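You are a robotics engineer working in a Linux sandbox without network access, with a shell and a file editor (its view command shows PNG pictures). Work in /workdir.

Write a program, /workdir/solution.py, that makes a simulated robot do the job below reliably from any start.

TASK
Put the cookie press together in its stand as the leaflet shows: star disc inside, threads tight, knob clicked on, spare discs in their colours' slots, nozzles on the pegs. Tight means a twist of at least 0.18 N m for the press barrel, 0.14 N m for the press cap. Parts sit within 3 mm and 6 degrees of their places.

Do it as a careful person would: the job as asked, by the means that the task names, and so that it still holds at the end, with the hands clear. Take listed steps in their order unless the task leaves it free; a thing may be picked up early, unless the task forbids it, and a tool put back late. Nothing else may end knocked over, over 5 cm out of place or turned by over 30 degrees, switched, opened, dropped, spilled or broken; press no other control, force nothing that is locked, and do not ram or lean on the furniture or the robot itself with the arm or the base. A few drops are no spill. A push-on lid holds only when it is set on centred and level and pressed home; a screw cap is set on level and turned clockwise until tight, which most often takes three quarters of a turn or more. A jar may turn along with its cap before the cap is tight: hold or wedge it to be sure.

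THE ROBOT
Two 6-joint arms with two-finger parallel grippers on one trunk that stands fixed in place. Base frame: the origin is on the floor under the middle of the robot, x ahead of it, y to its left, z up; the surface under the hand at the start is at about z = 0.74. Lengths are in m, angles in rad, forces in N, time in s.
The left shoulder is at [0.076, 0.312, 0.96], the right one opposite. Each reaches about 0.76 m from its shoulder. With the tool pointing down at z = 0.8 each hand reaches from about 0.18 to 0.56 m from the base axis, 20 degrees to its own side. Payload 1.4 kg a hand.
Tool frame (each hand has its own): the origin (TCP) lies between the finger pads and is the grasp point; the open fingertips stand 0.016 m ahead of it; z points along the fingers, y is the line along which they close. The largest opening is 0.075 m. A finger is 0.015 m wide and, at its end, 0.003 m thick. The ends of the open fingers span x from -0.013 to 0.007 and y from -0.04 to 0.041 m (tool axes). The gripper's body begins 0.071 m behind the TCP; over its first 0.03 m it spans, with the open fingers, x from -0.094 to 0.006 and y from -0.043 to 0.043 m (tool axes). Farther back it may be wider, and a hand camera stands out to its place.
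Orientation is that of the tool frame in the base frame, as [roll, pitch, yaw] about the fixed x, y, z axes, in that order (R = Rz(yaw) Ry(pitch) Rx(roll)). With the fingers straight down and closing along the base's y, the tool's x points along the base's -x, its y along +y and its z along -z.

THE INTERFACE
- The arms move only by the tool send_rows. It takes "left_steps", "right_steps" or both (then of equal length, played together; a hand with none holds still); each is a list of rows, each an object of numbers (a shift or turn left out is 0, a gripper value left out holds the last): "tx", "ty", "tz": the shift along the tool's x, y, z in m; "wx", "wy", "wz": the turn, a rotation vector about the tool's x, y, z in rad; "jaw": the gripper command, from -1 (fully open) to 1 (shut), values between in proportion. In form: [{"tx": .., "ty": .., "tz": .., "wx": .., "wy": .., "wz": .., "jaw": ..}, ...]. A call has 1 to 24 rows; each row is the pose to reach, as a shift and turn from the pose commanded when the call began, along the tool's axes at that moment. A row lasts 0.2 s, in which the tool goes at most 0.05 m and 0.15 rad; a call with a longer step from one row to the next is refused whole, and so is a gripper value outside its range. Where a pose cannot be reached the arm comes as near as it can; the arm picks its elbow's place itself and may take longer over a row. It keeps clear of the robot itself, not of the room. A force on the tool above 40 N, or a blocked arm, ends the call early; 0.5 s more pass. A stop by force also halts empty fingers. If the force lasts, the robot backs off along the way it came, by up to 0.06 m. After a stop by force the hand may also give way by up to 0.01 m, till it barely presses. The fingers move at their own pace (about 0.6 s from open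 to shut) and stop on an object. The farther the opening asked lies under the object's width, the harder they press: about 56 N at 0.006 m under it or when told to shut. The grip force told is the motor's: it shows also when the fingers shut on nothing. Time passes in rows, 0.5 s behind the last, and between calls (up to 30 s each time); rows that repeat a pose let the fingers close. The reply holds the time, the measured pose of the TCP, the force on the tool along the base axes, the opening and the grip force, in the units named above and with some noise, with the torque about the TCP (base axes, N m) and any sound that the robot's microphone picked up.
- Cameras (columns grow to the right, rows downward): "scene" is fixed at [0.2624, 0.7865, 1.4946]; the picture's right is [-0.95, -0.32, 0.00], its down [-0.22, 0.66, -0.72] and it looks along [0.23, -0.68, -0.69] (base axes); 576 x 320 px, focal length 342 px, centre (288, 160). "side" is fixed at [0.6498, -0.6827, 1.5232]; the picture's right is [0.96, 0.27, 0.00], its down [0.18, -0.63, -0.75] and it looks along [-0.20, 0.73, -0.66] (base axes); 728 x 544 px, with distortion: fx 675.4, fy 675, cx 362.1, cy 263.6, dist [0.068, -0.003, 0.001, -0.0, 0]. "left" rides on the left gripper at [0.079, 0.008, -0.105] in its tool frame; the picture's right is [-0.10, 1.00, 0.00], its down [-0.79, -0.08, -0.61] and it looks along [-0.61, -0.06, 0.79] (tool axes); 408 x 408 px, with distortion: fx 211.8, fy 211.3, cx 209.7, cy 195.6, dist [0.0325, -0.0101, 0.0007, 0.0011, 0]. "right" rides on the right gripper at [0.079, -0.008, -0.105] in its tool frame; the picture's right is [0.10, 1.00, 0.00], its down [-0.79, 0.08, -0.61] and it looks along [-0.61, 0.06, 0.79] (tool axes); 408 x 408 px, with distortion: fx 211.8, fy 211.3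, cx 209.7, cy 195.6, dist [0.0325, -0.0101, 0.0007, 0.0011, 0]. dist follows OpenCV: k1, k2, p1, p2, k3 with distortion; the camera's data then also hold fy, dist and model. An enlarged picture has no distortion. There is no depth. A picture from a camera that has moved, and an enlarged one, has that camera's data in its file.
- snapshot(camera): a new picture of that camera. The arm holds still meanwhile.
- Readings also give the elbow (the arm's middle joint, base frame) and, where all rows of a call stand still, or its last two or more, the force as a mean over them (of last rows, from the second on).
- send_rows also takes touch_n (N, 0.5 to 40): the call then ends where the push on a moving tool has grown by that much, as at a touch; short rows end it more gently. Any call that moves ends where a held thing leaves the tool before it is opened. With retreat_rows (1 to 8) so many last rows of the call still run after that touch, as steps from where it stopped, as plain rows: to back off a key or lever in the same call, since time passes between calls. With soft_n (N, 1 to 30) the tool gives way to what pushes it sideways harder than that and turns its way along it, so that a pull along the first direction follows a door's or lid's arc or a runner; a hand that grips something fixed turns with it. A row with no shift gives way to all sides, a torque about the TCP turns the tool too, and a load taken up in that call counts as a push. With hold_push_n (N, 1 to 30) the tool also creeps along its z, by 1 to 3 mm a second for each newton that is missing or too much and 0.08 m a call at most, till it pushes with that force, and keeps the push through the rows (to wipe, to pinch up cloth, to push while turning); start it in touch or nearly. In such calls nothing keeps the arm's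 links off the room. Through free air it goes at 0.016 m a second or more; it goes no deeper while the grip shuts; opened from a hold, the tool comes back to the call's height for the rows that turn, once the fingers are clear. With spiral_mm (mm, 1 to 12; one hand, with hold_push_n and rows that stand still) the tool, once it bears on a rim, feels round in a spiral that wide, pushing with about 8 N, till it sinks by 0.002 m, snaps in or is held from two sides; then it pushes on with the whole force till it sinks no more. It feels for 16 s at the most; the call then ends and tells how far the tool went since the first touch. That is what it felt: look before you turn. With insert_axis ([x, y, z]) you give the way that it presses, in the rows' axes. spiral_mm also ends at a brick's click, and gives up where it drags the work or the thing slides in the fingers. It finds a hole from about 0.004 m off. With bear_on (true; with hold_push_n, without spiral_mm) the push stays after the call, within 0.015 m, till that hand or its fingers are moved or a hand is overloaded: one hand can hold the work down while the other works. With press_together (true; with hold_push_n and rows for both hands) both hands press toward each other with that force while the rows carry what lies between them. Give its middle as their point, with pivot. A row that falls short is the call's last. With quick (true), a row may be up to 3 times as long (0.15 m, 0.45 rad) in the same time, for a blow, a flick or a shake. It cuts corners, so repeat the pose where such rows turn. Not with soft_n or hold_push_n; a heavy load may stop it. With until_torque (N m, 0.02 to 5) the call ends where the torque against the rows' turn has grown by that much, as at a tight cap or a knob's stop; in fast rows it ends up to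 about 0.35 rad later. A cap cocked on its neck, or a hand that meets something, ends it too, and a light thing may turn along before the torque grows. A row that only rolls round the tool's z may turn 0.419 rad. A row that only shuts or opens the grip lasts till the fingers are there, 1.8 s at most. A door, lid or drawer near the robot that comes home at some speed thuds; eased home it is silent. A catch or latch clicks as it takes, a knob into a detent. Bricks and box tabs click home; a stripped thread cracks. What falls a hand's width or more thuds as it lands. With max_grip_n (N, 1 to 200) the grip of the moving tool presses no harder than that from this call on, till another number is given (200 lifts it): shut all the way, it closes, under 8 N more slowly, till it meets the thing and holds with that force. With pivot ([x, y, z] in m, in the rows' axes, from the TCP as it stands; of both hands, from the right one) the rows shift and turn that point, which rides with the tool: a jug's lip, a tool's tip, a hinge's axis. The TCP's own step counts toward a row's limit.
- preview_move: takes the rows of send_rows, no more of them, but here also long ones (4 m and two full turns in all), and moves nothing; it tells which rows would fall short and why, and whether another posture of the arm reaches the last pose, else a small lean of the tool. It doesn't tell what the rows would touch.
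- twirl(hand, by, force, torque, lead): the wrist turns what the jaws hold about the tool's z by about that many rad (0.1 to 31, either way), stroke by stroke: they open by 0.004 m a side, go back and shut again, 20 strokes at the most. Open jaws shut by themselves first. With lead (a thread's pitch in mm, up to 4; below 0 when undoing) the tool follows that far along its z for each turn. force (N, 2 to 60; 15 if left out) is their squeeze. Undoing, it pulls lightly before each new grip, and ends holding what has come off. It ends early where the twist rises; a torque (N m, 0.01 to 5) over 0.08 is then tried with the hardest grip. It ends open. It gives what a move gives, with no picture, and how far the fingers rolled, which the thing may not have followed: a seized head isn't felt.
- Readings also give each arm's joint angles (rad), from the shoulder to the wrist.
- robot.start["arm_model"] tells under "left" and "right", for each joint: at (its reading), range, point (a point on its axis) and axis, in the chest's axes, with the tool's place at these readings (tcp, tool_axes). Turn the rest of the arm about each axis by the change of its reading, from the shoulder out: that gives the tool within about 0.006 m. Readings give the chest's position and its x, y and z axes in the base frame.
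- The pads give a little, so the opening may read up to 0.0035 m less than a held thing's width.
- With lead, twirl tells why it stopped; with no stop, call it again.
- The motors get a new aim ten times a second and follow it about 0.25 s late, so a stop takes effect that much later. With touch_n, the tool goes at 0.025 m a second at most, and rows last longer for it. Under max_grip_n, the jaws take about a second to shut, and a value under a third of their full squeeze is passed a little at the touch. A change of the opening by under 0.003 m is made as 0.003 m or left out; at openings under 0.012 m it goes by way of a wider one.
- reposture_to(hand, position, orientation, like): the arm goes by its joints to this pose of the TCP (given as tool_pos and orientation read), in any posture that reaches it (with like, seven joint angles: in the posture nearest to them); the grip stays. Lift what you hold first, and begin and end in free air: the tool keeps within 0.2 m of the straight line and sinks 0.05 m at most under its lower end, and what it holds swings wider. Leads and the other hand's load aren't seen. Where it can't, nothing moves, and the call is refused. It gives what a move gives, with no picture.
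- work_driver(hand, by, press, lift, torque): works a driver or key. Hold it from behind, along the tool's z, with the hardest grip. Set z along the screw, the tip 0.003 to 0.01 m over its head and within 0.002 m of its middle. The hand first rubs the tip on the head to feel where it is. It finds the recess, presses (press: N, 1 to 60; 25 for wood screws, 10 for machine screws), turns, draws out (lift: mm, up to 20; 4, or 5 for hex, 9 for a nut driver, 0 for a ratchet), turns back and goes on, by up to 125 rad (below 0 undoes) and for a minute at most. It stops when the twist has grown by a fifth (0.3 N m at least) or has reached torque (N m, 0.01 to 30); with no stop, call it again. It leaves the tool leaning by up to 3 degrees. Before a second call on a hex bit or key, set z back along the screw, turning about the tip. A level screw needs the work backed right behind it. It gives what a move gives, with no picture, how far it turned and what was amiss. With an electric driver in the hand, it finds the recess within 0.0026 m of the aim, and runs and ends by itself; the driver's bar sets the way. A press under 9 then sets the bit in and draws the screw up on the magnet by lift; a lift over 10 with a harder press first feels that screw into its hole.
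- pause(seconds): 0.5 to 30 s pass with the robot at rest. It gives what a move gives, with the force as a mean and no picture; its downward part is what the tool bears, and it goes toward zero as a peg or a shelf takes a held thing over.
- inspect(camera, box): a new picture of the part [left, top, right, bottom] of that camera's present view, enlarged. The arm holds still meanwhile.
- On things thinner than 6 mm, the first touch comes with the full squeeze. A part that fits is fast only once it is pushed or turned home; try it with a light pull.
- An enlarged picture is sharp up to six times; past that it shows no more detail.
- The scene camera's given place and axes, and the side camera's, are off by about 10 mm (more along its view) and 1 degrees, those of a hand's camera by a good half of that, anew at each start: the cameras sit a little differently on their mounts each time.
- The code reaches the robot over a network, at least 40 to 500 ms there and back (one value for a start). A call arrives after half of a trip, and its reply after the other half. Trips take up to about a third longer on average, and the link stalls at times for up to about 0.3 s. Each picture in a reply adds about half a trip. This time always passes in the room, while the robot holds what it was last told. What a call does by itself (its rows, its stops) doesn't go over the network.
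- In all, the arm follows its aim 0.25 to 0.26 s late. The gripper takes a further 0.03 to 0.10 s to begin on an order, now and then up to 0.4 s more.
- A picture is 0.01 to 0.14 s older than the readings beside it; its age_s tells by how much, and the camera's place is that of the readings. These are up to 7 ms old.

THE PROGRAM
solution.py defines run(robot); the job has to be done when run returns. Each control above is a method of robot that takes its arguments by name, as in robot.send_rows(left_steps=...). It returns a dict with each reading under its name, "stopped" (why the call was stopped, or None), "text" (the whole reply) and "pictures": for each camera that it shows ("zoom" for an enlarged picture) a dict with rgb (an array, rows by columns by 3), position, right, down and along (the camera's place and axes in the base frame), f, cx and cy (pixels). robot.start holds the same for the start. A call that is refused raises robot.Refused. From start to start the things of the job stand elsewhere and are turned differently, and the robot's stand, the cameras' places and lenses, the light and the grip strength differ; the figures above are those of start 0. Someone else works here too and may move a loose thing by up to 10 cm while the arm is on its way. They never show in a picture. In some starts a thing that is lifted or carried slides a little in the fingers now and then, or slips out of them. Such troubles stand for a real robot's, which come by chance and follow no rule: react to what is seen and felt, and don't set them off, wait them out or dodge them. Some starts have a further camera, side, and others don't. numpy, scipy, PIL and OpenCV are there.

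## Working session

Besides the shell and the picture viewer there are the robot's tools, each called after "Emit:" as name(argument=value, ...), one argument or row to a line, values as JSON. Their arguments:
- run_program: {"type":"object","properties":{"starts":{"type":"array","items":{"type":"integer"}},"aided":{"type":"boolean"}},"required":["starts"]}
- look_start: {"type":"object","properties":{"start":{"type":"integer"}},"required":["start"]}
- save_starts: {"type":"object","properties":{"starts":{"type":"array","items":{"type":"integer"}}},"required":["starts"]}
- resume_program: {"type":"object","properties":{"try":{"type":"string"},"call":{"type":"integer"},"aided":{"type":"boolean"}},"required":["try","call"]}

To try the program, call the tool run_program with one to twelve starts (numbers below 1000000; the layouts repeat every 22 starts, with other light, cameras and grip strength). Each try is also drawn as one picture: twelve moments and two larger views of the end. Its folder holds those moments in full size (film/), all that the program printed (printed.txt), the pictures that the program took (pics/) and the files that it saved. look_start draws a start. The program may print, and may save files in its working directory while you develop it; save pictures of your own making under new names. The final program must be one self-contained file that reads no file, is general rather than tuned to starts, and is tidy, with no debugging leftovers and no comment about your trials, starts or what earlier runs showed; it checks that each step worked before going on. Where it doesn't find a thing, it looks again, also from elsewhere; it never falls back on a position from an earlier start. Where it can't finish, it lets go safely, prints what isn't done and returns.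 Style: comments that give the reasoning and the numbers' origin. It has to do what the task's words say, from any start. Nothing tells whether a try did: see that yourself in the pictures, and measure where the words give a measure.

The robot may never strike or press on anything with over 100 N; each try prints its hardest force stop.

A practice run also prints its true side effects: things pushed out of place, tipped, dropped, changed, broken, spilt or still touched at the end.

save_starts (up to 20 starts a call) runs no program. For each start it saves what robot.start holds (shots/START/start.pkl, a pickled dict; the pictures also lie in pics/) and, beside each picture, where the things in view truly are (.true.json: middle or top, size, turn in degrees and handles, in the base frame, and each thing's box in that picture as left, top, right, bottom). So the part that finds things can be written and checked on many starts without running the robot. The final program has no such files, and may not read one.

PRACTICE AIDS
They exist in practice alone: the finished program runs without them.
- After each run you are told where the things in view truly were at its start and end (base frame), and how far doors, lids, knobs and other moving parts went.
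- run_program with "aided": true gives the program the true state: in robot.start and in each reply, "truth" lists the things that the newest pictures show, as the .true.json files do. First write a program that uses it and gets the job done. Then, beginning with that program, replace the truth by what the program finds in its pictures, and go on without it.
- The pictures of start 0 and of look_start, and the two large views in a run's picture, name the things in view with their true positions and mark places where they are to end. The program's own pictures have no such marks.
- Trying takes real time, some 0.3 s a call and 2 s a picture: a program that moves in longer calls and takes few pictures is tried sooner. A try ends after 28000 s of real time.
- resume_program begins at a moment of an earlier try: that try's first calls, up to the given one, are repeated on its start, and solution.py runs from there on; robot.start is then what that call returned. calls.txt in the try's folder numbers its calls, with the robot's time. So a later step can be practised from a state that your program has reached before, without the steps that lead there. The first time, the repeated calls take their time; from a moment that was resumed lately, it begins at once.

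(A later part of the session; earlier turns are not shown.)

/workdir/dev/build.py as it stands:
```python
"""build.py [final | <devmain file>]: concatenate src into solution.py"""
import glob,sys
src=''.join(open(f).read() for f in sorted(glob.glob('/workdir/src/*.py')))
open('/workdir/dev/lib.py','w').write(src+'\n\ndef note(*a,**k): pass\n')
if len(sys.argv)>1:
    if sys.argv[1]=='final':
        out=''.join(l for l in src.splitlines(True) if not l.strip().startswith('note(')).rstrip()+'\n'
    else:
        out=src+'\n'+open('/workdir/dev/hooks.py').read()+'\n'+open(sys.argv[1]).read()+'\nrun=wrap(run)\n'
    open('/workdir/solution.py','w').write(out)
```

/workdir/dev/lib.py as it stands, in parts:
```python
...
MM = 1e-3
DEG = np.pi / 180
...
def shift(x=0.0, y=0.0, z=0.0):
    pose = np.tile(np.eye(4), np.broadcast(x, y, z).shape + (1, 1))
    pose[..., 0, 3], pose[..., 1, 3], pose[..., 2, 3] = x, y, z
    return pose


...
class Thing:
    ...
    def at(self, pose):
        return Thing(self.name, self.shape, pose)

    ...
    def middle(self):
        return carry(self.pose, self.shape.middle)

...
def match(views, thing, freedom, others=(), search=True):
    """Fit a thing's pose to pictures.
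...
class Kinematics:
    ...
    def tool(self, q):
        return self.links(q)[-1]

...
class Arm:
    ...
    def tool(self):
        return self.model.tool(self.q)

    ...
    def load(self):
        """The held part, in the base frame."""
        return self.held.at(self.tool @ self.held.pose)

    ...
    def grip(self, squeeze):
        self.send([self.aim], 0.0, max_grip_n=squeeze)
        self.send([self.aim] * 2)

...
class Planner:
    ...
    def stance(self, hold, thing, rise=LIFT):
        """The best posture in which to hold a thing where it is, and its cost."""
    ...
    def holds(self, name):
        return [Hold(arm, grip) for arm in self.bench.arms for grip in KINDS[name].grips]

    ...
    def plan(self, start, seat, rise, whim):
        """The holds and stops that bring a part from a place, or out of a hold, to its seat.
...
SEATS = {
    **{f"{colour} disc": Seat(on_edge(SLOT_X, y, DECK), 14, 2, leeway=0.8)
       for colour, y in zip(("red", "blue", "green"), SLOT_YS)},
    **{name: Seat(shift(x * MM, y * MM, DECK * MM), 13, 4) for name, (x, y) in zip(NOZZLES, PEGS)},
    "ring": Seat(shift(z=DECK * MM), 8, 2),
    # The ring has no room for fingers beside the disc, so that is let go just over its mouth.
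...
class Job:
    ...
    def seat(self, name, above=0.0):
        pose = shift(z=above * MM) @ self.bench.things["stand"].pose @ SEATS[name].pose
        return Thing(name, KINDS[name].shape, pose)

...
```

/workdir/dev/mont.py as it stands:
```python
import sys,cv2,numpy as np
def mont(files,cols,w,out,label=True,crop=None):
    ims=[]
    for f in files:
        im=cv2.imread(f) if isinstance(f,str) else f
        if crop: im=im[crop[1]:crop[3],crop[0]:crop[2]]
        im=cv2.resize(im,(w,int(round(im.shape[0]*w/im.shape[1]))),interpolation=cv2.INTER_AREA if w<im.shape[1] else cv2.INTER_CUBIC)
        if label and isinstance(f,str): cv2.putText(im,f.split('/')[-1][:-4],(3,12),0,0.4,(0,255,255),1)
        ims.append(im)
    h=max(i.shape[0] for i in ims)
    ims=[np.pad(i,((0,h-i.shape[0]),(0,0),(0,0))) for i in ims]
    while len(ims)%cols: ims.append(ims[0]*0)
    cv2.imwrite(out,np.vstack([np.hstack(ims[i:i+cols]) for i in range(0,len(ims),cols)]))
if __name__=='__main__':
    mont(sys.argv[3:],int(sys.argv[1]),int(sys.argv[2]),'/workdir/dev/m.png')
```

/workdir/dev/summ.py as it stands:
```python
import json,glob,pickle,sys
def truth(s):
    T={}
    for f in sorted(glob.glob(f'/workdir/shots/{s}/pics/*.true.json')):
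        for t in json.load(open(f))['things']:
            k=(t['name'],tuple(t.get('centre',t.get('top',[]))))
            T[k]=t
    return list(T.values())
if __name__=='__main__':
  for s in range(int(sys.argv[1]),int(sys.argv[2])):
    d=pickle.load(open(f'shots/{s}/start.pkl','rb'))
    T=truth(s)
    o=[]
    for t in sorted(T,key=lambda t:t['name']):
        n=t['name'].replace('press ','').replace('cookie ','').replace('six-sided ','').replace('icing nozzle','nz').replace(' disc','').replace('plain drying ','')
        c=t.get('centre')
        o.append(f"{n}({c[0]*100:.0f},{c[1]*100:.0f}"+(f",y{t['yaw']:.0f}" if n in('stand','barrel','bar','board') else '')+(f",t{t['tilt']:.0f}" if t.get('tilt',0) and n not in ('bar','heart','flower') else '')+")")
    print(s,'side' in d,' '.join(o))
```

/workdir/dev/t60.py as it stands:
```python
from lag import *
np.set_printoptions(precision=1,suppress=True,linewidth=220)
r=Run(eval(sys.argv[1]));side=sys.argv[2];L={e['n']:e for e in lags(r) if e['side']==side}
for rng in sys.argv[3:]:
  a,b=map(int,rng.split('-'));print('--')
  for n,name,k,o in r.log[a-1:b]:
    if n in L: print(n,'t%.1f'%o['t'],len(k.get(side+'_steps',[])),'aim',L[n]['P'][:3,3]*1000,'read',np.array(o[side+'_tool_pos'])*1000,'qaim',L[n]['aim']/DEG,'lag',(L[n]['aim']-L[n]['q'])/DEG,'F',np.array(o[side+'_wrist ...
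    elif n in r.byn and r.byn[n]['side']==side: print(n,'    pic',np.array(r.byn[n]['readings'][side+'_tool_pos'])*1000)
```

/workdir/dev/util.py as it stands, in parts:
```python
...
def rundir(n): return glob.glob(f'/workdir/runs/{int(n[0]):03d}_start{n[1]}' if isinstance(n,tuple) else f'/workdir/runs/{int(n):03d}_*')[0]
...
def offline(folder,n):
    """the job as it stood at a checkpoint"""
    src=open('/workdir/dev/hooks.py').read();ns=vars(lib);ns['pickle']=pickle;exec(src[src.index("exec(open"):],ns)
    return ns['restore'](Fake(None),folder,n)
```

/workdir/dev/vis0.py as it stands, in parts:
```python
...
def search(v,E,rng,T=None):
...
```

```bash
cd /workdir/dev; OPENBLAS_NUM_THREADS=1 python3 t60.py "(47,143)" right 306-620 | grep -v pic | cut -c1-175; python3 - <<'E'
import pickle,re
L=pickle.load(open('../runs/047_start143/log.pkl','rb'))['log']
for n,name,k,o in L[306:643]:
    if name!='inspect':
        ls=[l for l in o['text'].split('\n') if not re.match(r'(t|left_.*|right_.*|chest.*): ',l)]
        if ls: print(n,name,ls)
E
```

```text
--
306 t482.1 3 aim [437.4 159.2 774.9] read [443.7 168.8 798.6] qaim [50.6 67.1 50.3 31.6 89.3 -2.8] lag [-0.1  2.   0.2  1.   0.2  0.1] F [ 0.4 -0.4  5.7]
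307 t483.8 4 aim [443.7 168.9 799.4] read [443.4 168.9 801.1] qaim [50.7 65.3 49.2 31.4 89.4 -2.7] lag [ 0.   0.2  0.  -0.2  0.2  0. ] F [-3.1 -3.8 -0.7]
308 t484.9 0 aim [443.4 168.9 801. ] read [443.9 168.6 801.3] qaim [50.7 65.1 49.2 31.6 89.2 -2.7] lag [ 0.1 -0.   0.1 -0.   0.1 -0. ] F [-0.5 -1.5  0.6]
309 t486.1 1 aim [443.4 168.9 801. ] read [443.7 168.8 801.3] qaim [50.7 65.1 49.2 31.6 89.2 -2.7] lag [ 0.  -0.   0.1 -0.  -0.   0. ] F [-0.1 -0.5 -0.8]
312 t489.3 1 aim [443.4 168.9 801. ] read [443.8 168.6 801.3] qaim [50.7 65.1 49.2 31.6 89.2 -2.7] lag [ 0.1 -0.   0.1 -0.   0.  -0. ] F [-0.2 -0.2  0. ]
313 t490.5 2 aim [443.4 168.9 801. ] read [443.8 168.6 801.3] qaim [50.7 65.1 49.2 31.6 89.2 -2.7] lag [ 0.1 -0.   0.1 -0.   0.  -0. ] F [-0.3  0.3 -0.1]
314 t491.6 1 aim [444.6 169.  807.1] read [444.3 168.7 806.3] qaim [50.6 65.1 47.9 33.  89.2 -2.8] lag [ 0.  -0.  -0.1 -0.   0.1 -0.1] F [-3.  -5.  -0.3]
317 t493.9 1 aim [444.5 167.5 803.4] read [445.  168.3 805.5] qaim [50.5 64.8 49.3 31.8 89.1 -2.8] lag [ 0.  -0.3  1.1 -0.8  0.  -0.2] F [3.3 2.1 0.1]
318 t494.9 1 aim [444.4 166.9 801.3] read [444.5 167.4 801.2] qaim [50.5 64.8 49.8 31.3 89.1 -2.9] lag [-0.  -0.4  0.7 -0.5  0.  -0.2] F [2.  3.2 1.6]
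319 t496.0 1 aim [444.4 166.9 801.3] read [444.2 167.5 801.1] qaim [50.5 64.8 49.8 31.3 89.1 -2.9] lag [-0.  -0.4  0.7 -0.5  0.  -0.2] F [0.5 0.5 0.2]
322 t499.7 8 aim [432.2 150.9 837.5] read [431.2 150.8 830.2] qaim [50.4 55.9 58.5 31.5 89.  -2.9] lag [-0.1 -1.2  0.9 -0.6 -0.1 -0.1] F [ 4.   5.4 -0.3]
340 t516.7 20 aim [ 301.2 -413.2 1071.5] read [ 304.8 -413.3 1071.1] qaim [-29.1  -5.6  88.4  80.3  74.8 -36.2] lag [-0.5 -0.4  0.3  0.5 -0.4 -0.4] F [1.1 0.  1.8]
360 t549.4 15 aim [506.7 -59.3 871.2] read [511.  -61.5 876. ] qaim [ 11.1  41.7 111.2 -31.8  42.   67. ] lag [ 0.2  0.6  0.3 -0.2 -0.6  0.4] F [-0.5 -0.7  0.5]
388 t581.4 15 aim [ 302.7 -415.4 1075.7] read [ 303.9 -415.3 1071.6] qaim [-29.1  -5.6  87.5  80.3  75.2 -36.2] lag [ 0.2 -0.5 -0.5  0.3  0.5  0. ] F [ 1.2 -0.2 -0.1]
411 t617.7 16 aim [534.8 -49.2 878.7] read [537.4 -51.3 884.3] qaim [ 23.8  30.  109.   -8.3  62.9 -78.9] lag [ 0.2  0.5  0.2  0.  -0.2 -0.5] F [2.  0.2 0.5]
450 t663.1 16 aim [ 302.7 -415.1 1075.7] read [ 304.1 -414.3 1070.9] qaim [-29.1  -5.6  87.5  80.3  75.2 -35.8] lag [-0.1 -0.4 -0.7  0.4  0.4  0.5] F [ 0.2  0.4 -1. ]
469 t694.8 13 aim [ 540.4 -120.3  880.7] read [ 541.4 -122.7  883.5] qaim [ 3.4 50.7 76.5 23.  28.6 14.5] lag [ 0.2  1.  -0.7  0.3 -0.9  0.1] F [-6.7  0.2  0.2]
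506 t734.4 13 aim [ 300.7 -414.2 1071.4] read [ 304.5 -413.  1070.6] qaim [-29.1  -5.6  88.4  80.3  75.2 -36.2] lag [-0.3 -0.3 -0.   0.6  0.4 -0.3] F [ 1.8 -0.3  1.9]
545 t780.0 11 aim [ 304.9 -136.6 1065.5] read [ 307.6 -136.1 1066.1] qaim [ 34.1   0.6  83.5  81.3 102.2  50.2] lag [ 0.5 -0.2  0.2  0.5  0.6  0.7] F [-0.7 -1.4 -1.9]
554 t787.8 11 aim [ 303.2 -414.3 1071.9] read [ 307.7 -414.  1069.3] qaim [-29.1  -5.6  88.4  79.7  74.8 -36.2] lag [-0.6 -1.1  0.5  0.2 -0.3 -0.7] F [-0.3  0.5  0.2]
584 t842.8 14 aim [461.4 -44.4 836.7] read [466.7 -44.5 841.6] qaim [ 18.8  35.1 108.6  -3.2  55.6  30.6] lag [ 0.1  0.2  0.7 -0.1 -0.3  0.2] F [-1.8 -0.4  1.7]
617 t879.3 9 aim [ 468.8 -275.6  810.4] read [ 472.  -271.   805.9] qaim [  3.2  28.3 110.5  17.3  86.3 -12.2] lag [-0.3 -1.3  0.8  0.3  0.6 -0.5] F [ 4.4 -0.3 -2. ]
619 t881.2 2 aim [ 470.3 -276.1  798.7] read [ 476.1 -271.5  804.7] qaim [  3.1  30.  110.9  15.2  86.2 -12.3] lag [-0.3  0.3  0.9 -0.2  0.6 -0.6] F [-2.   0.3  1.4]
620 t882.3 1 aim [ 469.5 -276.4  793.3] read [ 474.2 -271.6  798.2] qaim [  3.1  30.6 111.5  14.   86.2 -12.4] lag [-0.3  0.2  0.9 -0.4  0.6 -0.7] F [ 0.5 -0.4  0.5]
307 send_rows ["right joints allow a turn about the tool's z of: [2.094, -1.92]"]
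309 send_rows ["right joints allow a turn about the tool's z of: [2.094, -1.92]"]
312 send_rows ["right joints allow a turn about the tool's z of: [2.094, -1.92]"]
313 send_rows ["right joints allow a turn about the tool's z of: [2.094, -1.92]"]
314 send_rows ["right joints allow a turn about the tool's z of: [2.094, -1.92]"]
317 send_rows ["right joints allow a turn about the tool's z of: [2.094, -1.92]"]
318 send_rows ["right joints allow a turn about the tool's z of: [2.094, -1.92]"]
319 send_rows ["right joints allow a turn about the tool's z of: [2.094, -1.92]"]
322 send_rows ["right joints allow a turn about the tool's z of: [2.094, -1.92]"]
340 send_rows ["right joints allow a turn about the tool's z of: [2.967, -1.396]"]
341 send_rows ["left joints allow a turn about the tool's z of: [1.396, -2.793]"]
343 send_rows ["left joints allow a turn about the tool's z of: [1.396, -2.793]"]
344 send_rows ["left joints allow a turn about the tool's z of: [1.396, -2.793]"]
345 send_rows ["left joints allow a turn about the tool's z of: [1.396, -2.793]"]
346 send_rows ["left joints allow a turn about the tool's z of: [1.396, -2.793]"]
348 send_rows ["left joints allow a turn about the tool's z of: [1.396, -2.793]"]
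349 send_rows ["left joints allow a turn about the tool's z of: [1.396, -2.793]"]
350 send_rows ["left joints allow a turn about the tool's z of: [1.396, -2.793]"]
351 send_rows ["left joints allow a turn about the tool's z of: [1.396, -2.793]"]
352 send_rows ["left joints allow a turn about the tool's z of: [1.396, -2.793]"]
353 send_rows ["left joints allow a turn about the tool's z of: [1.396, -2.793]"]
354 send_rows ["left joints allow a turn about the tool's z of: [1.396, -2.793]"]
355 send_rows ["left joints allow a turn about the tool's z of: [1.396, -2.793]"]
356 send_rows ["left joints allow a turn about the tool's z of: [1.396, -2.793]"]
357 send_rows ["left joints allow a turn about the tool's z of: [1.396, -2.793]"]
359 send_rows ["left joints allow a turn about the tool's z of: [1.92, -2.094]"]
360 send_rows ["right joints allow a turn about the tool's z of: [0.873, -3.316]"]
365 send_rows ["left joints allow a turn about the tool's z of: [1.92, -2.094]"]
366 send_rows ["left joints allow a turn about the tool's z of: [1.92, -2.094]"]
367 send_rows ["left joints allow a turn about the tool's z of: [1.92, -2.094]"]
368 send_rows ["left joints allow a turn about the tool's z of: [1.92, -2.094]"]
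372 send_rows ["left joints allow a turn about the tool's z of: [1.92, -2.094]"]
373 send_rows ["left joints allow a turn about the tool's z of: [1.92, -2.094]"]
374 send_rows ["left joints allow a turn about the tool's z of: [1.92, -2.094]"]
375 send_rows ["left joints allow a turn about the tool's z of: [1.92, -2.094]"]
376 send_rows ["left joints allow a turn about the tool's z of: [1.92, -2.094]"]
377 send_rows ["left joints allow a turn about the tool's z of: [1.92, -2.094]"]
378 send_rows ["left joints allow a turn about the tool's z of: [1.92, -2.094]"]
379 send_rows ["left joints allow a turn about the tool's z of: [1.92, -2.094]"]
381 send_rows ["left joints allow a turn about the tool's z of: [1.92, -2.094]"]
382 send_rows ["left joints allow a turn about the tool's z of: [1.92, -2.094]"]
388 send_rows ["right joints allow a turn about the tool's z of: [2.967, -1.396]"]
389 send_rows ["left joints allow a turn about the tool's z of: [1.222, -2.967]"]
391 send_rows ["left joints allow a turn about the tool's z of: [1.222, -2.967]"]
392 send_rows ["left joints allow a turn about the tool's z of: [1.222, -2.967]"]
393 send_rows ["left joints allow a turn about the tool's z of: [1.222, -2.967]"]
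394 send_rows ["left joints allow a turn about the tool's z of: [1.222, -2.967]"]
395 send_rows ["left joints allow a turn about the tool's z of: [1.222, -2.793]"]
398 send_rows ["left joints allow a turn about the tool's z of: [1.222, -2.793]"]
399 send_rows ["left joints allow a turn about the tool's z of: [1.222, -2.793]"]
400 send_rows ["left joints allow a turn about the tool's z of: [1.222, -2.793]"]
401 send_rows ["left joints allow a turn about the tool's z of: [1.222, -2.793]"]
402 send_rows ["left joints allow a turn about the tool's z of: [1.222, -2.793]"]
403 send_rows ["left joints allow a turn about the tool's z of: [1.222, -2.793]"]
404 send_rows ["left joints allow a turn about the tool's z of: [1.222, -2.793]"]
405 send_rows ["left joints allow a turn about the tool's z of: [1.222, -2.793]"]
406 send_rows ["left joints allow a turn about the tool's z of: [1.222, -2.793]"]
407 send_rows ["left joints allow a turn about the tool's z of: [1.222, -0.524]"]
409 send_rows ["left joints allow a turn about the tool's z of: [1.92, -2.094]"]
410 send_rows ["left joints allow a turn about the tool's z of: [1.92, -2.094]"]
411 send_rows ["right joints allow a turn about the tool's z of: [3.491, -0.524]"]
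416 send_rows ["left joints allow a turn about the tool's z of: [1.92, -2.094]"]
417 send_rows ["left joints allow a turn about the tool's z of: [1.92, -2.094]"]
418 send_rows ["left joints allow a turn about the tool's z of: [1.92, -2.094]"]
419 send_rows ["left joints allow a turn about the tool's z of: [1.92, -2.094]"]
423 send_rows ["left joints allow a turn about the tool's z of: [1.92, -2.094]"]
424 send_rows ["left joints allow a turn about the tool's z of: [1.92, -2.094]"]
425 send_rows ["left joints allow a turn about the tool's z of: [1.92, -2.094]"]
426 send_rows ["left joints allow a turn about the tool's z of: [1.92, -2.094]"]
427 send_rows ["left joints allow a turn about the tool's z of: [1.92, -2.094]"]
428 send_rows ["left joints allow a turn about the tool's z of: [1.92, -2.094]"]
429 send_rows ["left joints allow a turn about the tool's z of: [1.92, -2.094]"]
433 send_rows ["left joints allow a turn about the tool's z of: [1.92, -2.094]"]
434 send_rows ["left joints allow a turn about the tool's z of: [1.92, -2.094]"]
435 send_rows ["left joints allow a turn about the tool's z of: [1.92, -2.094]"]
436 send_rows ["left joints allow a turn about the tool's z of: [1.92, -2.094]"]
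437 send_rows ["left joints allow a turn about the tool's z of: [1.92, -2.094]"]
438 send_rows ["left joints allow a turn about the tool's z of: [1.92, -2.094]"]
439 send_rows ["left joints allow a turn about the tool's z of: [1.92, -2.094]"]
440 send_rows ["left joints allow a turn about the tool's z of: [1.92, -2.094]"]
441 send_rows ["left joints allow a turn about the tool's z of: [1.92, -2.094]"]
443 send_rows ["left joints allow a turn about the tool's z of: [1.92, -2.094]"]
444 send_rows ["left joints allow a turn about the tool's z of: [1.92, -2.094]"]
450 send_rows ["right joints allow a turn about the tool's z of: [2.967, -1.396]"]
451 send_rows ["left joints allow a turn about the tool's z of: [2.269, -1.92]"]
453 send_rows ["left joints allow a turn about the tool's z of: [2.269, -1.92]"]
454 send_rows ["left joints allow a turn about the tool's z of: [2.269, -1.92]"]
455 send_rows ["left joints allow a turn about the tool's z of: [2.269, -1.92]"]
457 send_rows ["left joints allow a turn about the tool's z of: [2.269, -1.92]"]
458 send_rows ["left joints allow a turn about the tool's z of: [2.269, -1.92]"]
459 send_rows ["left joints allow a turn about the tool's z of: [2.269, -1.92]"]
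460 send_rows ["left joints allow a turn about the tool's z of: [2.094, -1.92]"]
461 send_rows ["left joints allow a turn about the tool's z of: [2.094, -1.92]"]
462 send_rows ["left joints allow a turn about the tool's z of: [2.094, -1.92]"]
463 send_rows ["left joints allow a turn about the tool's z of: [2.094, -1.92]"]
464 send_rows ["left joints allow a turn about the tool's z of: [2.094, -1.92]"]
465 send_rows ["left joints allow a turn about the tool's z of: [2.094, -1.92]"]
466 send_rows ["left joints allow a turn about the tool's z of: [2.094, -1.92]"]
468 send_rows ["left joints allow a turn about the tool's z of: [2.094, -2.094]"]
469 send_rows ["right joints allow a turn about the tool's z of: [1.745, -2.269]"]
474 send_rows ["left joints allow a turn about the tool's z of: [2.094, -2.094]"]
475 send_rows ["left joints allow a turn about the tool's z of: [2.094, -2.094]"]
476 send_rows ["left joints allow a turn about the tool's z of: [2.094, -2.094]"]
477 send_rows ["left joints allow a turn about the tool's z of: [2.094, -2.094]"]
478 send_rows ["left joints allow a turn about the tool's z of: [2.094, -2.094]"]
482 send_rows ["left joints allow a turn about the tool's z of: [2.094, -2.094]"]
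483 send_rows ["left joints allow a turn about the tool's z of: [2.094, -2.094]"]
484 send_rows ["left joints allow a turn about the tool's z of: [2.094, -2.094]"]
485 send_rows ["left joints allow a turn about the tool's z of: [2.094, -2.094]"]
489 send_rows ["left joints allow a turn about the tool's z of: [2.094, -2.094]"]
490 send_rows ["left joints allow a turn about the tool's z of: [2.094, -2.094]"]
491 send_rows ["left joints allow a turn about the tool's z of: [2.094, -2.094]"]
492 send_rows ["left joints allow a turn about the tool's z of: [2.094, -2.094]"]
493 send_rows ["left joints allow a turn about the tool's z of: [2.094, -2.094]"]
494 send_rows ["left joints allow a turn about the tool's z of: [2.094, -2.094]"]
495 send_rows ["left joints allow a turn about the tool's z of: [2.094, -2.094]"]
496 send_rows ["left joints allow a turn about the tool's z of: [2.094, -2.094]"]
497 send_rows ["left joints allow a turn about the tool's z of: [2.094, -2.094]"]
499 send_rows ["left joints allow a turn about the tool's z of: [2.094, -2.094]"]
500 send_rows ["left joints allow a turn about the tool's z of: [2.094, -2.094]"]
506 send_rows ["right joints allow a turn about the tool's z of: [2.967, -1.396]"]
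507 send_rows ["left joints allow a turn about the tool's z of: [1.571, -2.618]"]
509 send_rows ["left joints allow a turn about the tool's z of: [1.571, -2.618]"]
510 send_rows ["left joints allow a turn about the tool's z of: [1.571, -2.618]"]
511 send_rows ["left joints allow a turn about the tool's z of: [1.571, -2.618]"]
512 send_rows ["left joints allow a turn about the tool's z of: [1.571, -2.618]"]
514 send_rows ["left joints allow a turn about the tool's z of: [1.571, -2.618]"]
515 send_rows ["left joints allow a turn about the tool's z of: [1.571, -2.618]"]
516 send_rows ["left joints allow a turn about the tool's z of: [1.571, -2.618]"]
517 send_rows ["left joints allow a turn about the tool's z of: [1.571, -2.618]"]
518 send_rows ["left joints allow a turn about the tool's z of: [1.571, -2.618]"]
519 send_rows ["left joints allow a turn about the tool's z of: [1.571, -2.618]"]
520 send_rows ["left joints allow a turn about the tool's z of: [1.571, -2.618]"]
521 send_rows ["left joints allow a turn about the tool's z of: [1.571, -2.618]"]
522 send_rows ["left joints allow a turn about the tool's z of: [1.571, -2.618]"]
523 send_rows ["left joints allow a turn about the tool's z of: [1.571, -2.618]"]
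524 send_rows ["left joints allow a turn about the tool's z of: [1.571, -2.618]", 'stopped in row 6 (left hand): the held thing left the tool; the commanded pose is now the measured one']
526 send_rows ["left joints allow a turn about the tool's z of: [1.396, -2.967]"]
527 send_rows ["left joints allow a turn about the tool's z of: [3.142, -1.047]"]
536 send_rows ["left joints allow a turn about the tool's z of: [1.396, -2.967]"]
545 send_rows ["right joints allow a turn about the tool's z of: [1.047, -3.142]"]
554 send_rows ["right joints allow a turn about the tool's z of: [2.967, -1.396]"]
564 send_rows ["left joints allow a turn about the tool's z of: [1.571, -2.618]"]
566 send_rows ["left joints allow a turn about the tool's z of: [1.571, -2.618]"]
567 send_rows ["left joints allow a turn about the tool's z of: [1.571, -2.618]"]
568 send_rows ["left joints allow a turn about the tool's z of: [1.571, -2.618]"]
569 send_rows ["left joints allow a turn about the tool's z of: [1.571, -2.618]"]
571 send_rows ["left joints allow a turn about the tool's z of: [1.571, -2.618]"]
572 send_rows ["left joints allow a turn about the tool's z of: [1.571, -2.618]"]
573 send_rows ["left joints allow a turn about the tool's z of: [1.571, -2.618]"]
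574 send_rows ["left joints allow a turn about the tool's z of: [1.571, -2.618]"]
575 send_rows ["left joints allow a turn about the tool's z of: [1.571, -2.618]"]
576 send_rows ["left joints allow a turn about the tool's z of: [1.571, -2.618]"]
577 send_rows ["left joints allow a turn about the tool's z of: [1.571, -2.618]"]
578 send_rows ["left joints allow a turn about the tool's z of: [1.571, -2.618]"]
579 send_rows ["left joints allow a turn about the tool's z of: [1.571, -2.618]"]
580 send_rows ["left joints allow a turn about the tool's z of: [1.571, -2.618]"]
581 send_rows ["left joints allow a turn about the tool's z of: [1.571, -2.618]"]
583 send_rows ["left joints allow a turn about the tool's z of: [1.745, -2.269]"]
584 send_rows ["right joints allow a turn about the tool's z of: [1.396, -2.618]"]
589 send_rows ["left joints allow a turn about the tool's z of: [1.745, -2.269]"]
590 send_rows ["left joints allow a turn about the tool's z of: [1.745, -2.269]"]
591 send_rows ["left joints allow a turn about the tool's z of: [1.745, -2.269]"]
595 send_rows ["left joints allow a turn about the tool's z of: [1.745, -2.269]"]
596 send_rows ["left joints allow a turn about the tool's z of: [1.745, -2.269]"]
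600 send_rows ["left joints allow a turn about the tool's z of: [1.745, -2.269]"]
601 send_rows ["left joints allow a turn about the tool's z of: [1.745, -2.269]"]
602 send_rows ["left joints allow a turn about the tool's z of: [1.745, -2.269]"]
603 send_rows ["left joints allow a turn about the tool's z of: [1.745, -2.269]"]
604 send_rows ["left joints allow a turn about the tool's z of: [1.745, -2.269]"]
605 send_rows ["left joints allow a turn about the tool's z of: [1.745, -2.269]"]
606 send_rows ["left joints allow a turn about the tool's z of: [1.745, -2.269]"]
607 send_rows ["left joints allow a turn about the tool's z of: [1.92, -2.269]"]
609 send_rows ["left joints allow a turn about the tool's z of: [1.745, -2.269]"]
610 send_rows ["left joints allow a turn about the tool's z of: [1.745, -2.269]"]
616 send_rows ["left joints allow a turn about the tool's z of: [1.396, -2.967]"]
617 send_rows ["right joints allow a turn about the tool's z of: [2.269, -1.92]"]
619 send_rows ["right joints allow a turn about the tool's z of: [2.269, -1.92]"]
620 send_rows ["right joints allow a turn about the tool's z of: [2.269, -1.92]"]
621 send_rows ["right joints allow a turn about the tool's z of: [2.269, -1.92]"]
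623 send_rows ["right joints allow a turn about the tool's z of: [2.269, -1.92]"]
624 send_rows ["right joints allow a turn about the tool's z of: [2.269, -1.92]"]
625 send_rows ["right joints allow a turn about the tool's z of: [2.269, -1.92]"]
626 send_rows ["right joints allow a turn about the tool's z of: [2.269, -1.92]"]
627 send_rows ["right joints allow a turn about the tool's z of: [2.269, -1.92]"]
628 send_rows ["right joints allow a turn about the tool's z of: [2.269, -1.92]"]
629 send_rows ["right joints allow a turn about the tool's z of: [2.269, -1.92]"]
630 send_rows ["right joints allow a turn about the tool's z of: [2.269, -1.92]"]
631 send_rows ["right joints allow a turn about the tool's z of: [2.269, -1.92]"]
632 send_rows ["right joints allow a turn about the tool's z of: [2.269, -1.92]"]
634 send_rows ["right joints allow a turn about the tool's z of: [2.094, -2.094]"]
635 send_rows ["right joints allow a turn about the tool's z of: [2.094, -2.094]"]
636 send_rows ["left joints allow a turn about the tool's z of: [2.618, -1.396]"]
643 send_rows ["right joints allow a turn about the tool's z of: [2.094, -2.094]"]
```

```bash
cd /workdir/dev; cat ed.py; cat > t62.py <<'E'
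from util import *
lib.note=lambda *a,**k:None
job=offline('047_start144',175) if False else offline(rundir((47,144)),175)
b=job.bench;P=job.planner
name='blue disc';t0=b.things[name];goal=job.seat(name)
def show(x):
    if isinstance(x,Hold): return f'{x.arm.side[0]}{x.grip.width/MM:.0f}/{np.degrees(np.arctan2(x.grip.tool[0,2],-x.grip.tool[2,2])):.0f}'
    return f'({x.middle[0]:.2f},{x.middle[1]:.2f})'
for dx in (0,8,13):
    t=b.things[name]=t0.at(shift(dx*MM)@t0.pose)
    print('dx',dx)
    for h in P.holds(name):
        q,c=P.stance(h,t)
        if np.isfinite(c): print('  ',show(h),round(c,2),(q/DEG).round(),'at seat',round(P.stance(h,goal,SEATS[name].rise)[1],2))
    print([show(s) for s in P.plan(t,goal,SEATS[name].rise,0)])
E
grep -n "def restore" -A12 *.py | head -30; OPENBLAS_NUM_THREADS=1 python3 t62.py
```

```text
def sub(p,*pairs):
    p='/workdir/src/'+p if not p.startswith('/') else p
    import glob;p=glob.glob(p+'*')[0];s=open(p).read()
    for a,b in zip(pairs[::2],pairs[1::2]):
        if isinstance(a,tuple):
            i=s.index(a[0]);j=s.index(a[1],i+1) if a[1] else len(s);s=s[:i]+b+s[j:]
        else:
            assert s.count(a)==1,(p,s.count(a),a);s=s.replace(a,b)
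    open(p,'w').write(s)
hooks.py:56:def restore(robot,folder,n):
hooks.py-57-    L=pickle.load(open(f'/workdir/runs/{folder}/log.pkl','rb'));c=L['extra']['cp'][n];robot.start=L['extra'].get('start',L['start']);EXTRA['start']=robot.start;job=Job(robot);b=job.bench;robot.n=n
hooks.py-58-    dec=lambda e:Thing(e[0],_shapes()[e[1]] if isinstance(e[1],str) else Shape([Solid(c/MM) for c in e[1]]),e[2])
hooks.py-59-    b.things.clear();b.things.update({e[0]:dec(e) for e in c['things']});b.arms[0].readings.update(c['readings']);job.done=set(c['done']);job.arrow=c.get('arrow',True);job.setbacks.update(c.get('setbacks',{}));b.explored=True
hooks.py-60-    for a,s in zip(b.arms,c['arms']):
hooks.py-61-        a.model.set_errors(s['errors']);a.model.mount=s['mount'];a.model.base=s.get('base',a.model.base);a.held=s['held'] and dec(s['held']);job.calibration.sightings[a]=s['sight'];a.__dict__.update(s['d']);a.aim_known=s['known']
hooks.py-62-    job.take_stock=lambda:job.__dict__.pop('take_stock')
hooks.py-63-    return job
hooks.py-64-def _one_thread():
hooks.py-65-    import ctypes
hooks.py-66-    cv2.setNumThreads(1)
hooks.py-68-        L=ctypes.CDLL(p)Traceback (most recent call last):
  File "/workdir/dev/t62.py", line 3, in <module>
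    job=offline('047_start144',175) if False else offline(rundir((47,144)),175)
                                                  ~~~~~~~^^^^^^^^^^^^^^^^^^^^^^
  File "/workdir/dev/util.py", line 39, in offline
    return ns['restore'](Fake(None),folder,n)
           ~~~~~~~~~~~~~^^^^^^^^^^^^^^^^^^^^^
  File "<string>", line 11, in restore
FileNotFoundError: [Errno 2] No such file or directory: '/workdir/runs//workdir/runs/047_start144/log.pkl'
```

```bash
cd /workdir/dev; sed -i "s#^job=offline.*#job=offline('047_start144',175)#" t62.py; OPENBLAS_NUM_THREADS=1 python3 t62.py 2>&1 | tail -60
```

```text
dx 0
   r2/180 0.3 [  4.  65.  46.  64.  88. -87.] at seat 0.14
   r47/-82 2.74 [ 3. 70. 38. 59. 99. -0.] at seat inf
   r47/-75 0.24 [-1. 58. 61. 41. 88. -2.] at seat inf
   r47/-67 0.41 [-1. 50. 77. 25. 87. -2.] at seat inf
   r47/-60 0.6 [-1. 45. 90. 10. 87. -2.] at seat 2.2
   r47/-52 0.8 [ -2.  41. 101.  -4.  86.  -2.] at seat 1.68
   r47/-45 0.85 [ -2.  39. 110. -19.  85.  -2.] at seat 1.73
   r47/-35 1.53 [ -2.  37. 122. -39.  85.  -1.] at seat 0.24
['r2/180', '(0.56,0.03)']
dx 8
   r47/-75 0.25 [-1. 61. 56. 43. 88. -2.] at seat inf
   r47/-67 0.42 [-1. 52. 73. 27. 87. -2.] at seat inf
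   r47/-60 0.6 [-1. 46. 87. 12. 87. -2.] at seat 2.2
   r47/-52 0.79 [-2. 42. 98. -3. 86. -2.] at seat 1.68
   r47/-45 0.8 [ -2.  40. 108. -18.  85.  -1.] at seat 1.73
['r47/-67', 'l2/180', '(0.56,0.03)']
dx 13
   r47/-75 0.13 [-4. 64. 50. 46. 77. -3.] at seat inf
   r47/-67 0.23 [-5. 55. 69. 29. 76. -2.] at seat inf
   r47/-60 0.08 [-1. 47. 85. 12. 87. -2.] at seat 2.2
   r47/-52 0.08 [-1. 43. 96. -2. 86. -2.] at seat 1.68
   r47/-45 0.12 [ -2.  41. 106. -17.  85.  -1.] at seat 1.73
['r47/-60', 'l2/180', '(0.56,0.03)']
```

```bash
cd /workdir/dev; cat > t63.py <<'E'
import glob,re,pickle,os,numpy as np
np.set_printoptions(precision=1,suppress=True,linewidth=200)
R=[]
for d in sorted(glob.glob('/workdir/runs/04[3457]_*')):
    L=pickle.load(open(d+'/log.pkl','rb'));byn={v['n']:v for v in L['views']};lines=open(d+'/log.txt').read().split('\n')
    for i,l in enumerate(lines):
        m=re.match(r'\[(\d+) \d+s\] plan (.*?) (\d) ([LR]\d+/-?\d+)',l)
        if not m: continue
        for l2 in lines[i+1:i+6]:
            m2=re.match(r'\[(\d+) \d+s\] spot '+m[2]+r' 1 [\d.]+ \d+ \[(.*)\]',l2)
            if m2:
                v=byn[int(m2[1])];e=np.array(m2[2].split(),float);q=np.degrees(v['readings'][v['side']+'_joint angles'])[[0,1,3,4,5,6]]
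                if v['side'][0].upper()==m[4][0]: R.append((np.linalg.norm(e[:3]),os.path.basename(d),m[2],m[4],e,q.round()))
                break
n=np.array([r[0] for r in R]);print(len(n),np.percentile(n,[50,80,90,95,99]))
for r in sorted(R,key=lambda r:-r[0])[:22]: print(*r[1:])
E
python3 t63.py
```

```text
109 [ 2.5  3.7  4.7  7.4 10.7]
047_start146 ring L58/15 [ 4.6 10.7  3.5  0.1 -1.  -0.6] [ -9.  33. 102.  35.  98.  23.]
047_start144 blue disc R2/180 [10.7  0.9  0.1 -0.   0.2 -2.2] [  3.  65.  37.  73.  88. -88.]
047_start140 barrel L48/-45 [ 3.5 -9.6  1.9 -0.  -0.9  3.6] [-20.  34. 112.  -5.  72. -21.]
047_start144 blue disc R2/180 [ 8.7 -1.4 -0.1 -0.  -0.7 -2.9] [  3.  64.  39.  71.  88. -88.]
047_start144 blue disc R2/180 [ 7.8 -1.  -0.2  0.  -0.  -2.9] [  4.  63.  41.  70.  89. -88.]
047_start144 blue disc R2/180 [ 7.4  2.   0.2 -0.  -0.5 -2.9] [  3.  63.  41.  70.  88. -88.]
047_start144 blue disc R2/180 [ 6.8 -1.1 -0.4 -0.   0.7 -2.6] [  3.  65.  36.  73.  88. -88.]
047_start142 cap L58/22 [-5.9  1.5 -0.9 -0.1 -0.4  0.1] [  6.  61.  51.  61.  65. -75.]
047_start144 barrel L48/-45 [-2.1  5.4  1.3 -1.6  0.9 -0.4] [ 11.  63.  55.  45. 135.  67.]
047_start144 knob R38/38 [ 0.9 -0.7  5.  -2.2 -2.2 -0.4] [ -3.  47.  85.   9.  69. -20.]
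047_start140 blue disc R47/-60 [-0.5 -3.2  3.8 -0.   0.4  1.2] [ 3. 52. 71. 27. 92. -0.]
047_start142 blue disc R47/-45 [ 1.8 -2.3  3.6  0.   0.4 -0.5] [ -4.  41. 100.  -3.  89.  -2.]
047_start144 blue disc R2/180 [ 4.3  1.6  0.6  0.  -1.9 -2. ] [  3.  56.  54.  61.  89. -87.]
047_start146 second nozzle L25/22 [-2.6  3.   2.  -0.5  0.5  0. ] [-24.  36.  98.  27. 103.  27.]
047_start144 first nozzle L25/22 [-0.2  3.2  2.6  0.2  0.2  0. ] [ -9.  39.  95.  28. 102.  26.]
047_start140 third nozzle L25/38 [-3.3  2.2  1.   0.5  0.6 -0. ] [ -6.  29. 117.   2. 106.  21.]
047_start142 barrel L48/135 [-2.4 -1.6  2.7  0.3  0.7  0.2] [-10.  43.  95.   0.  66. -25.]
047_start147 star disc R47/-7 [-1.7 -3.5 -0.4  0.5  0.5 -0.1] [-0. 41. 90. 49. 81. 70.]
047_start145 star disc R47/45 [ 2.1 -3.   1.1 -0.3 -0.6  0. ] [ 23.  23. 131.  -6. 121.  44.]
047_start145 blue disc R47/-45 [ 3.1 -2.   1.  -0.   0.4  0.1] [ 10.  35. 109.  -9.  93.   7.]
047_start144 second nozzle L25/-112 [-2.5  2.4  1.5  0.   0.3 -0.1] [-10.  45.  86.  60.  92.  -8.]
047_start140 green disc R47/-52 [-1.9 -1.8  2.7 -0.   0.   0. ] [  3.  38. 101.   2.  91.  -1.]
```

```bash
cd /workdir/dev; cat > t64.py <<'E'
import glob,re,sys,numpy as np
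np.set_printoptions(precision=1,suppress=True,linewidth=200)
S={};P=[]
for d in sorted(glob.glob(f'/workdir/runs/{sys.argv[1]}_*')):
    cur=[];k=0;prev=''
    for l in open(d+'/log.txt'):
        m=re.match(r'\[\d+ \d+s\] +(\w+)(.*)',l)
        if not m: continue
        if m[1]=='twist': cur.append(np.array(re.search(r'\[(.*?)\]',m[2])[1].split(),float))
        elif m[1] in('free','stroke'):
            k=0 if m[1]=='free' else k+1
            S.setdefault(k,[]).append(np.mean(cur,0));cur=[]
        elif m[1]=='push' and prev!='push':
            a=[np.array(x.split(),float) for x in re.findall(r'\[(.*?)\]',m[2])];P.append(np.linalg.norm(a[0][:2]-a[1]))
        prev=m[1]
for k in list(S)[:9]: A=np.array(S[k]);print(k,len(A),np.sqrt((A**2).mean(0)),np.linalg.norm(A[:,:2],axis=1).max().round(1))
print('first push aside',len(P),np.percentile(P,[50,80,95,100]))
E
python3 t64.py '04[457]'
```

```text
0 47 [0.9 0.7 1.8] 1.9
1 47 [0.6 1.  1.6] 2.6
2 47 [0.6 0.9 1.9] 2.9
3 47 [0.5 0.9 1.8] 2.2
4 47 [0.5 0.9 2.1] 2.4
5 47 [0.6 0.7 1.9] 1.9
6 47 [0.6 0.9 2.3] 2.5
7 47 [0.7 0.9 1.6] 2.0
8 47 [1.4 1.5 1.7] 4.6
first push aside 279 [0.8 1.4 1.9 3.2]
```

```bash
cd /workdir/dev; python3 - <<'E'
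import pickle,re
L=pickle.load(open('../runs/047_start144/log.pkl','rb'))['log']
for i in (178,180,181,182,231,319,320):
    n,name,k,o=L[i-1]
    print(n,name,' | '.join(l.replace('right_','') for l in o['text'].split('\n') if not l.startswith(('left','chest'))))
E
ls ../runs/047_start144/film | head -20; grep -a "plunger" ../runs/047_start144/printed.txt | head -3 | cut -c1-300
```

```text
178 send_rows t: 245.2 | tool_pos: [0.5913, -0.3053, 0.8403] | orientation: [-3.04, 0.032, -1.545] | wrist_force: [-3.2, -0.2, 0.1] | mean force: [-3.23, 0.05, -0.02] | torque: [-0.02, -0.01, -0.04] | gripper_width: 0.0123 | gripper_force: 0.1 | joint angles: [0.065, 1.096, 0.0, 0.716, 1.229, 1.545, -1.529] | elbow: [0.3141, -0.284, 1.081] | right joints allow a turn about the tool's z of: [0.349, -0.349]
180 send_rows t: 247.0 | tool_pos: [0.6159, -0.3054, 0.8391] | orientation: [-2.971, 0.043, -1.583] | wrist_force: [-9.7, -1.3, -1.0] | torque: [0.0, -0.41, 0.01] | gripper_width: 0.0123 | gripper_force: 0.1 | joint angles: [0.059, 1.19, 0.0, 0.543, 1.234, 1.539, -1.492] | elbow: [0.3251, -0.2841, 1.058] | right joints allow a turn about the tool's z of: [0.0, -0.524]
181 send_rows t: 248.8 | tool_pos: [0.6203, -0.3053, 0.8424] | orientation: [-2.955, 0.045, -1.581] | wrist_force: [-6.2, -0.4, -1.1] | mean force: [-7.62, -0.11, -1.53] | torque: [0.04, -0.41, -0.01] | gripper_width: 0.0123 | gripper_force: 0.1 | joint angles: [0.059, 1.194, 0.0, 0.525, 1.232, 1.539, -1.492] | elbow: [0.3251, -0.284, 1.057] | right joints allow a turn about the tool's z of: [0.0, -0.524]
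182 send_rows t: 249.6 | tool_pos: [0.6175, -0.3068, 0.8263] | orientation: [-2.974, 0.04, -1.585] | wrist_force: [-31.4, -2.2, -3.8] | torque: [0.04, -0.5, -0.01] | gripper_width: 0.0123 | gripper_force: 0.0 | joint angles: [0.058, 1.204, 0.0, 0.567, 1.201, 1.543, -1.492] | elbow: [0.326, -0.2838, 1.0549] | right joints allow a turn about the tool's z of: [0.0, -0.524]
231 send_rows t: 312.3 | tool_pos: [0.6092, -0.3043, 0.8221] | orientation: [-3.018, 0.031, -1.537] | wrist_force: [-8.1, -1.2, -1.3] | torque: [0.02, -0.23, -0.06] | gripper_width: 0.013 | gripper_force: 0.1 | joint angles: [0.065, 1.215, 0.0, 0.559, 1.244, 1.543, -1.536] | elbow: [0.3269, -0.283, 1.0522] | right joints allow a turn about the tool's z of: [0.175, -0.349] | stops so far: 1
319 send_rows t: 429.7 | tool_pos: [0.6199, -0.3066, 0.8428] | orientation: [-2.955, 0.043, -1.585] | wrist_force: [-7.0, -0.9, -2.1] | mean force: [-8.07, -0.57, -1.54] | torque: [0.05, -0.39, 0.01] | gripper_width: 0.013 | gripper_force: 0.1 | joint angles: [0.058, 1.192, 0.0, 0.529, 1.23, 1.541, -1.492] | elbow: [0.3252, -0.2851, 1.058] | right joints allow a turn about the tool's z of: [0.0, -0.524] | stops so far: 1
320 send_rows t: 431.0 | tool_pos: [0.6201, -0.3078, 0.8212] | orientation: [-2.967, 0.031, -1.59] | wrist_force: [-1.7, 0.3, -2.6] | torque: [0.02, -0.1, 0.02] | gripper_width: 0.013 | gripper_force: 0.2 | joint angles: [0.059, 1.216, 0.0, 0.564, 1.185, 1.555, -1.489] | elbow: [0.3272, -0.2841, 1.0511] | right joints allow a turn about the tool's z of: [0.175, -0.524] | stops so far: 2, the hardest at 40 N | stopped in row 1 (right hand): the force on the tool passed its limit at 40 N (the readings are from after the stop); the commanded pose is now the measured one
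00_0s.png
01_42s.png
02_89s.png
03_144s.png
04_234s.png
05_385s.png
06_581s.png
07_794s.png
08_1038s.png
09_1278s.png
10_1494s.png
11_1700s.png
As last measured: red disc 1.1 mm 1 deg, blue disc 0.4 mm 1 deg, green disc 0.7 mm 0 deg, first nozzle 1.0 mm 1 deg, second nozzle 1.5 mm 0 deg, third nozzle 0.8 mm 1 deg, ring 0.9 mm 0 deg, star disc 1.3 mm 1 deg, barrel 0.2 mm 0 deg, barrel's twist 0.70 N m, plunger 0.4 mm 0 deg, cap 0.2 mm 0 deg,
```

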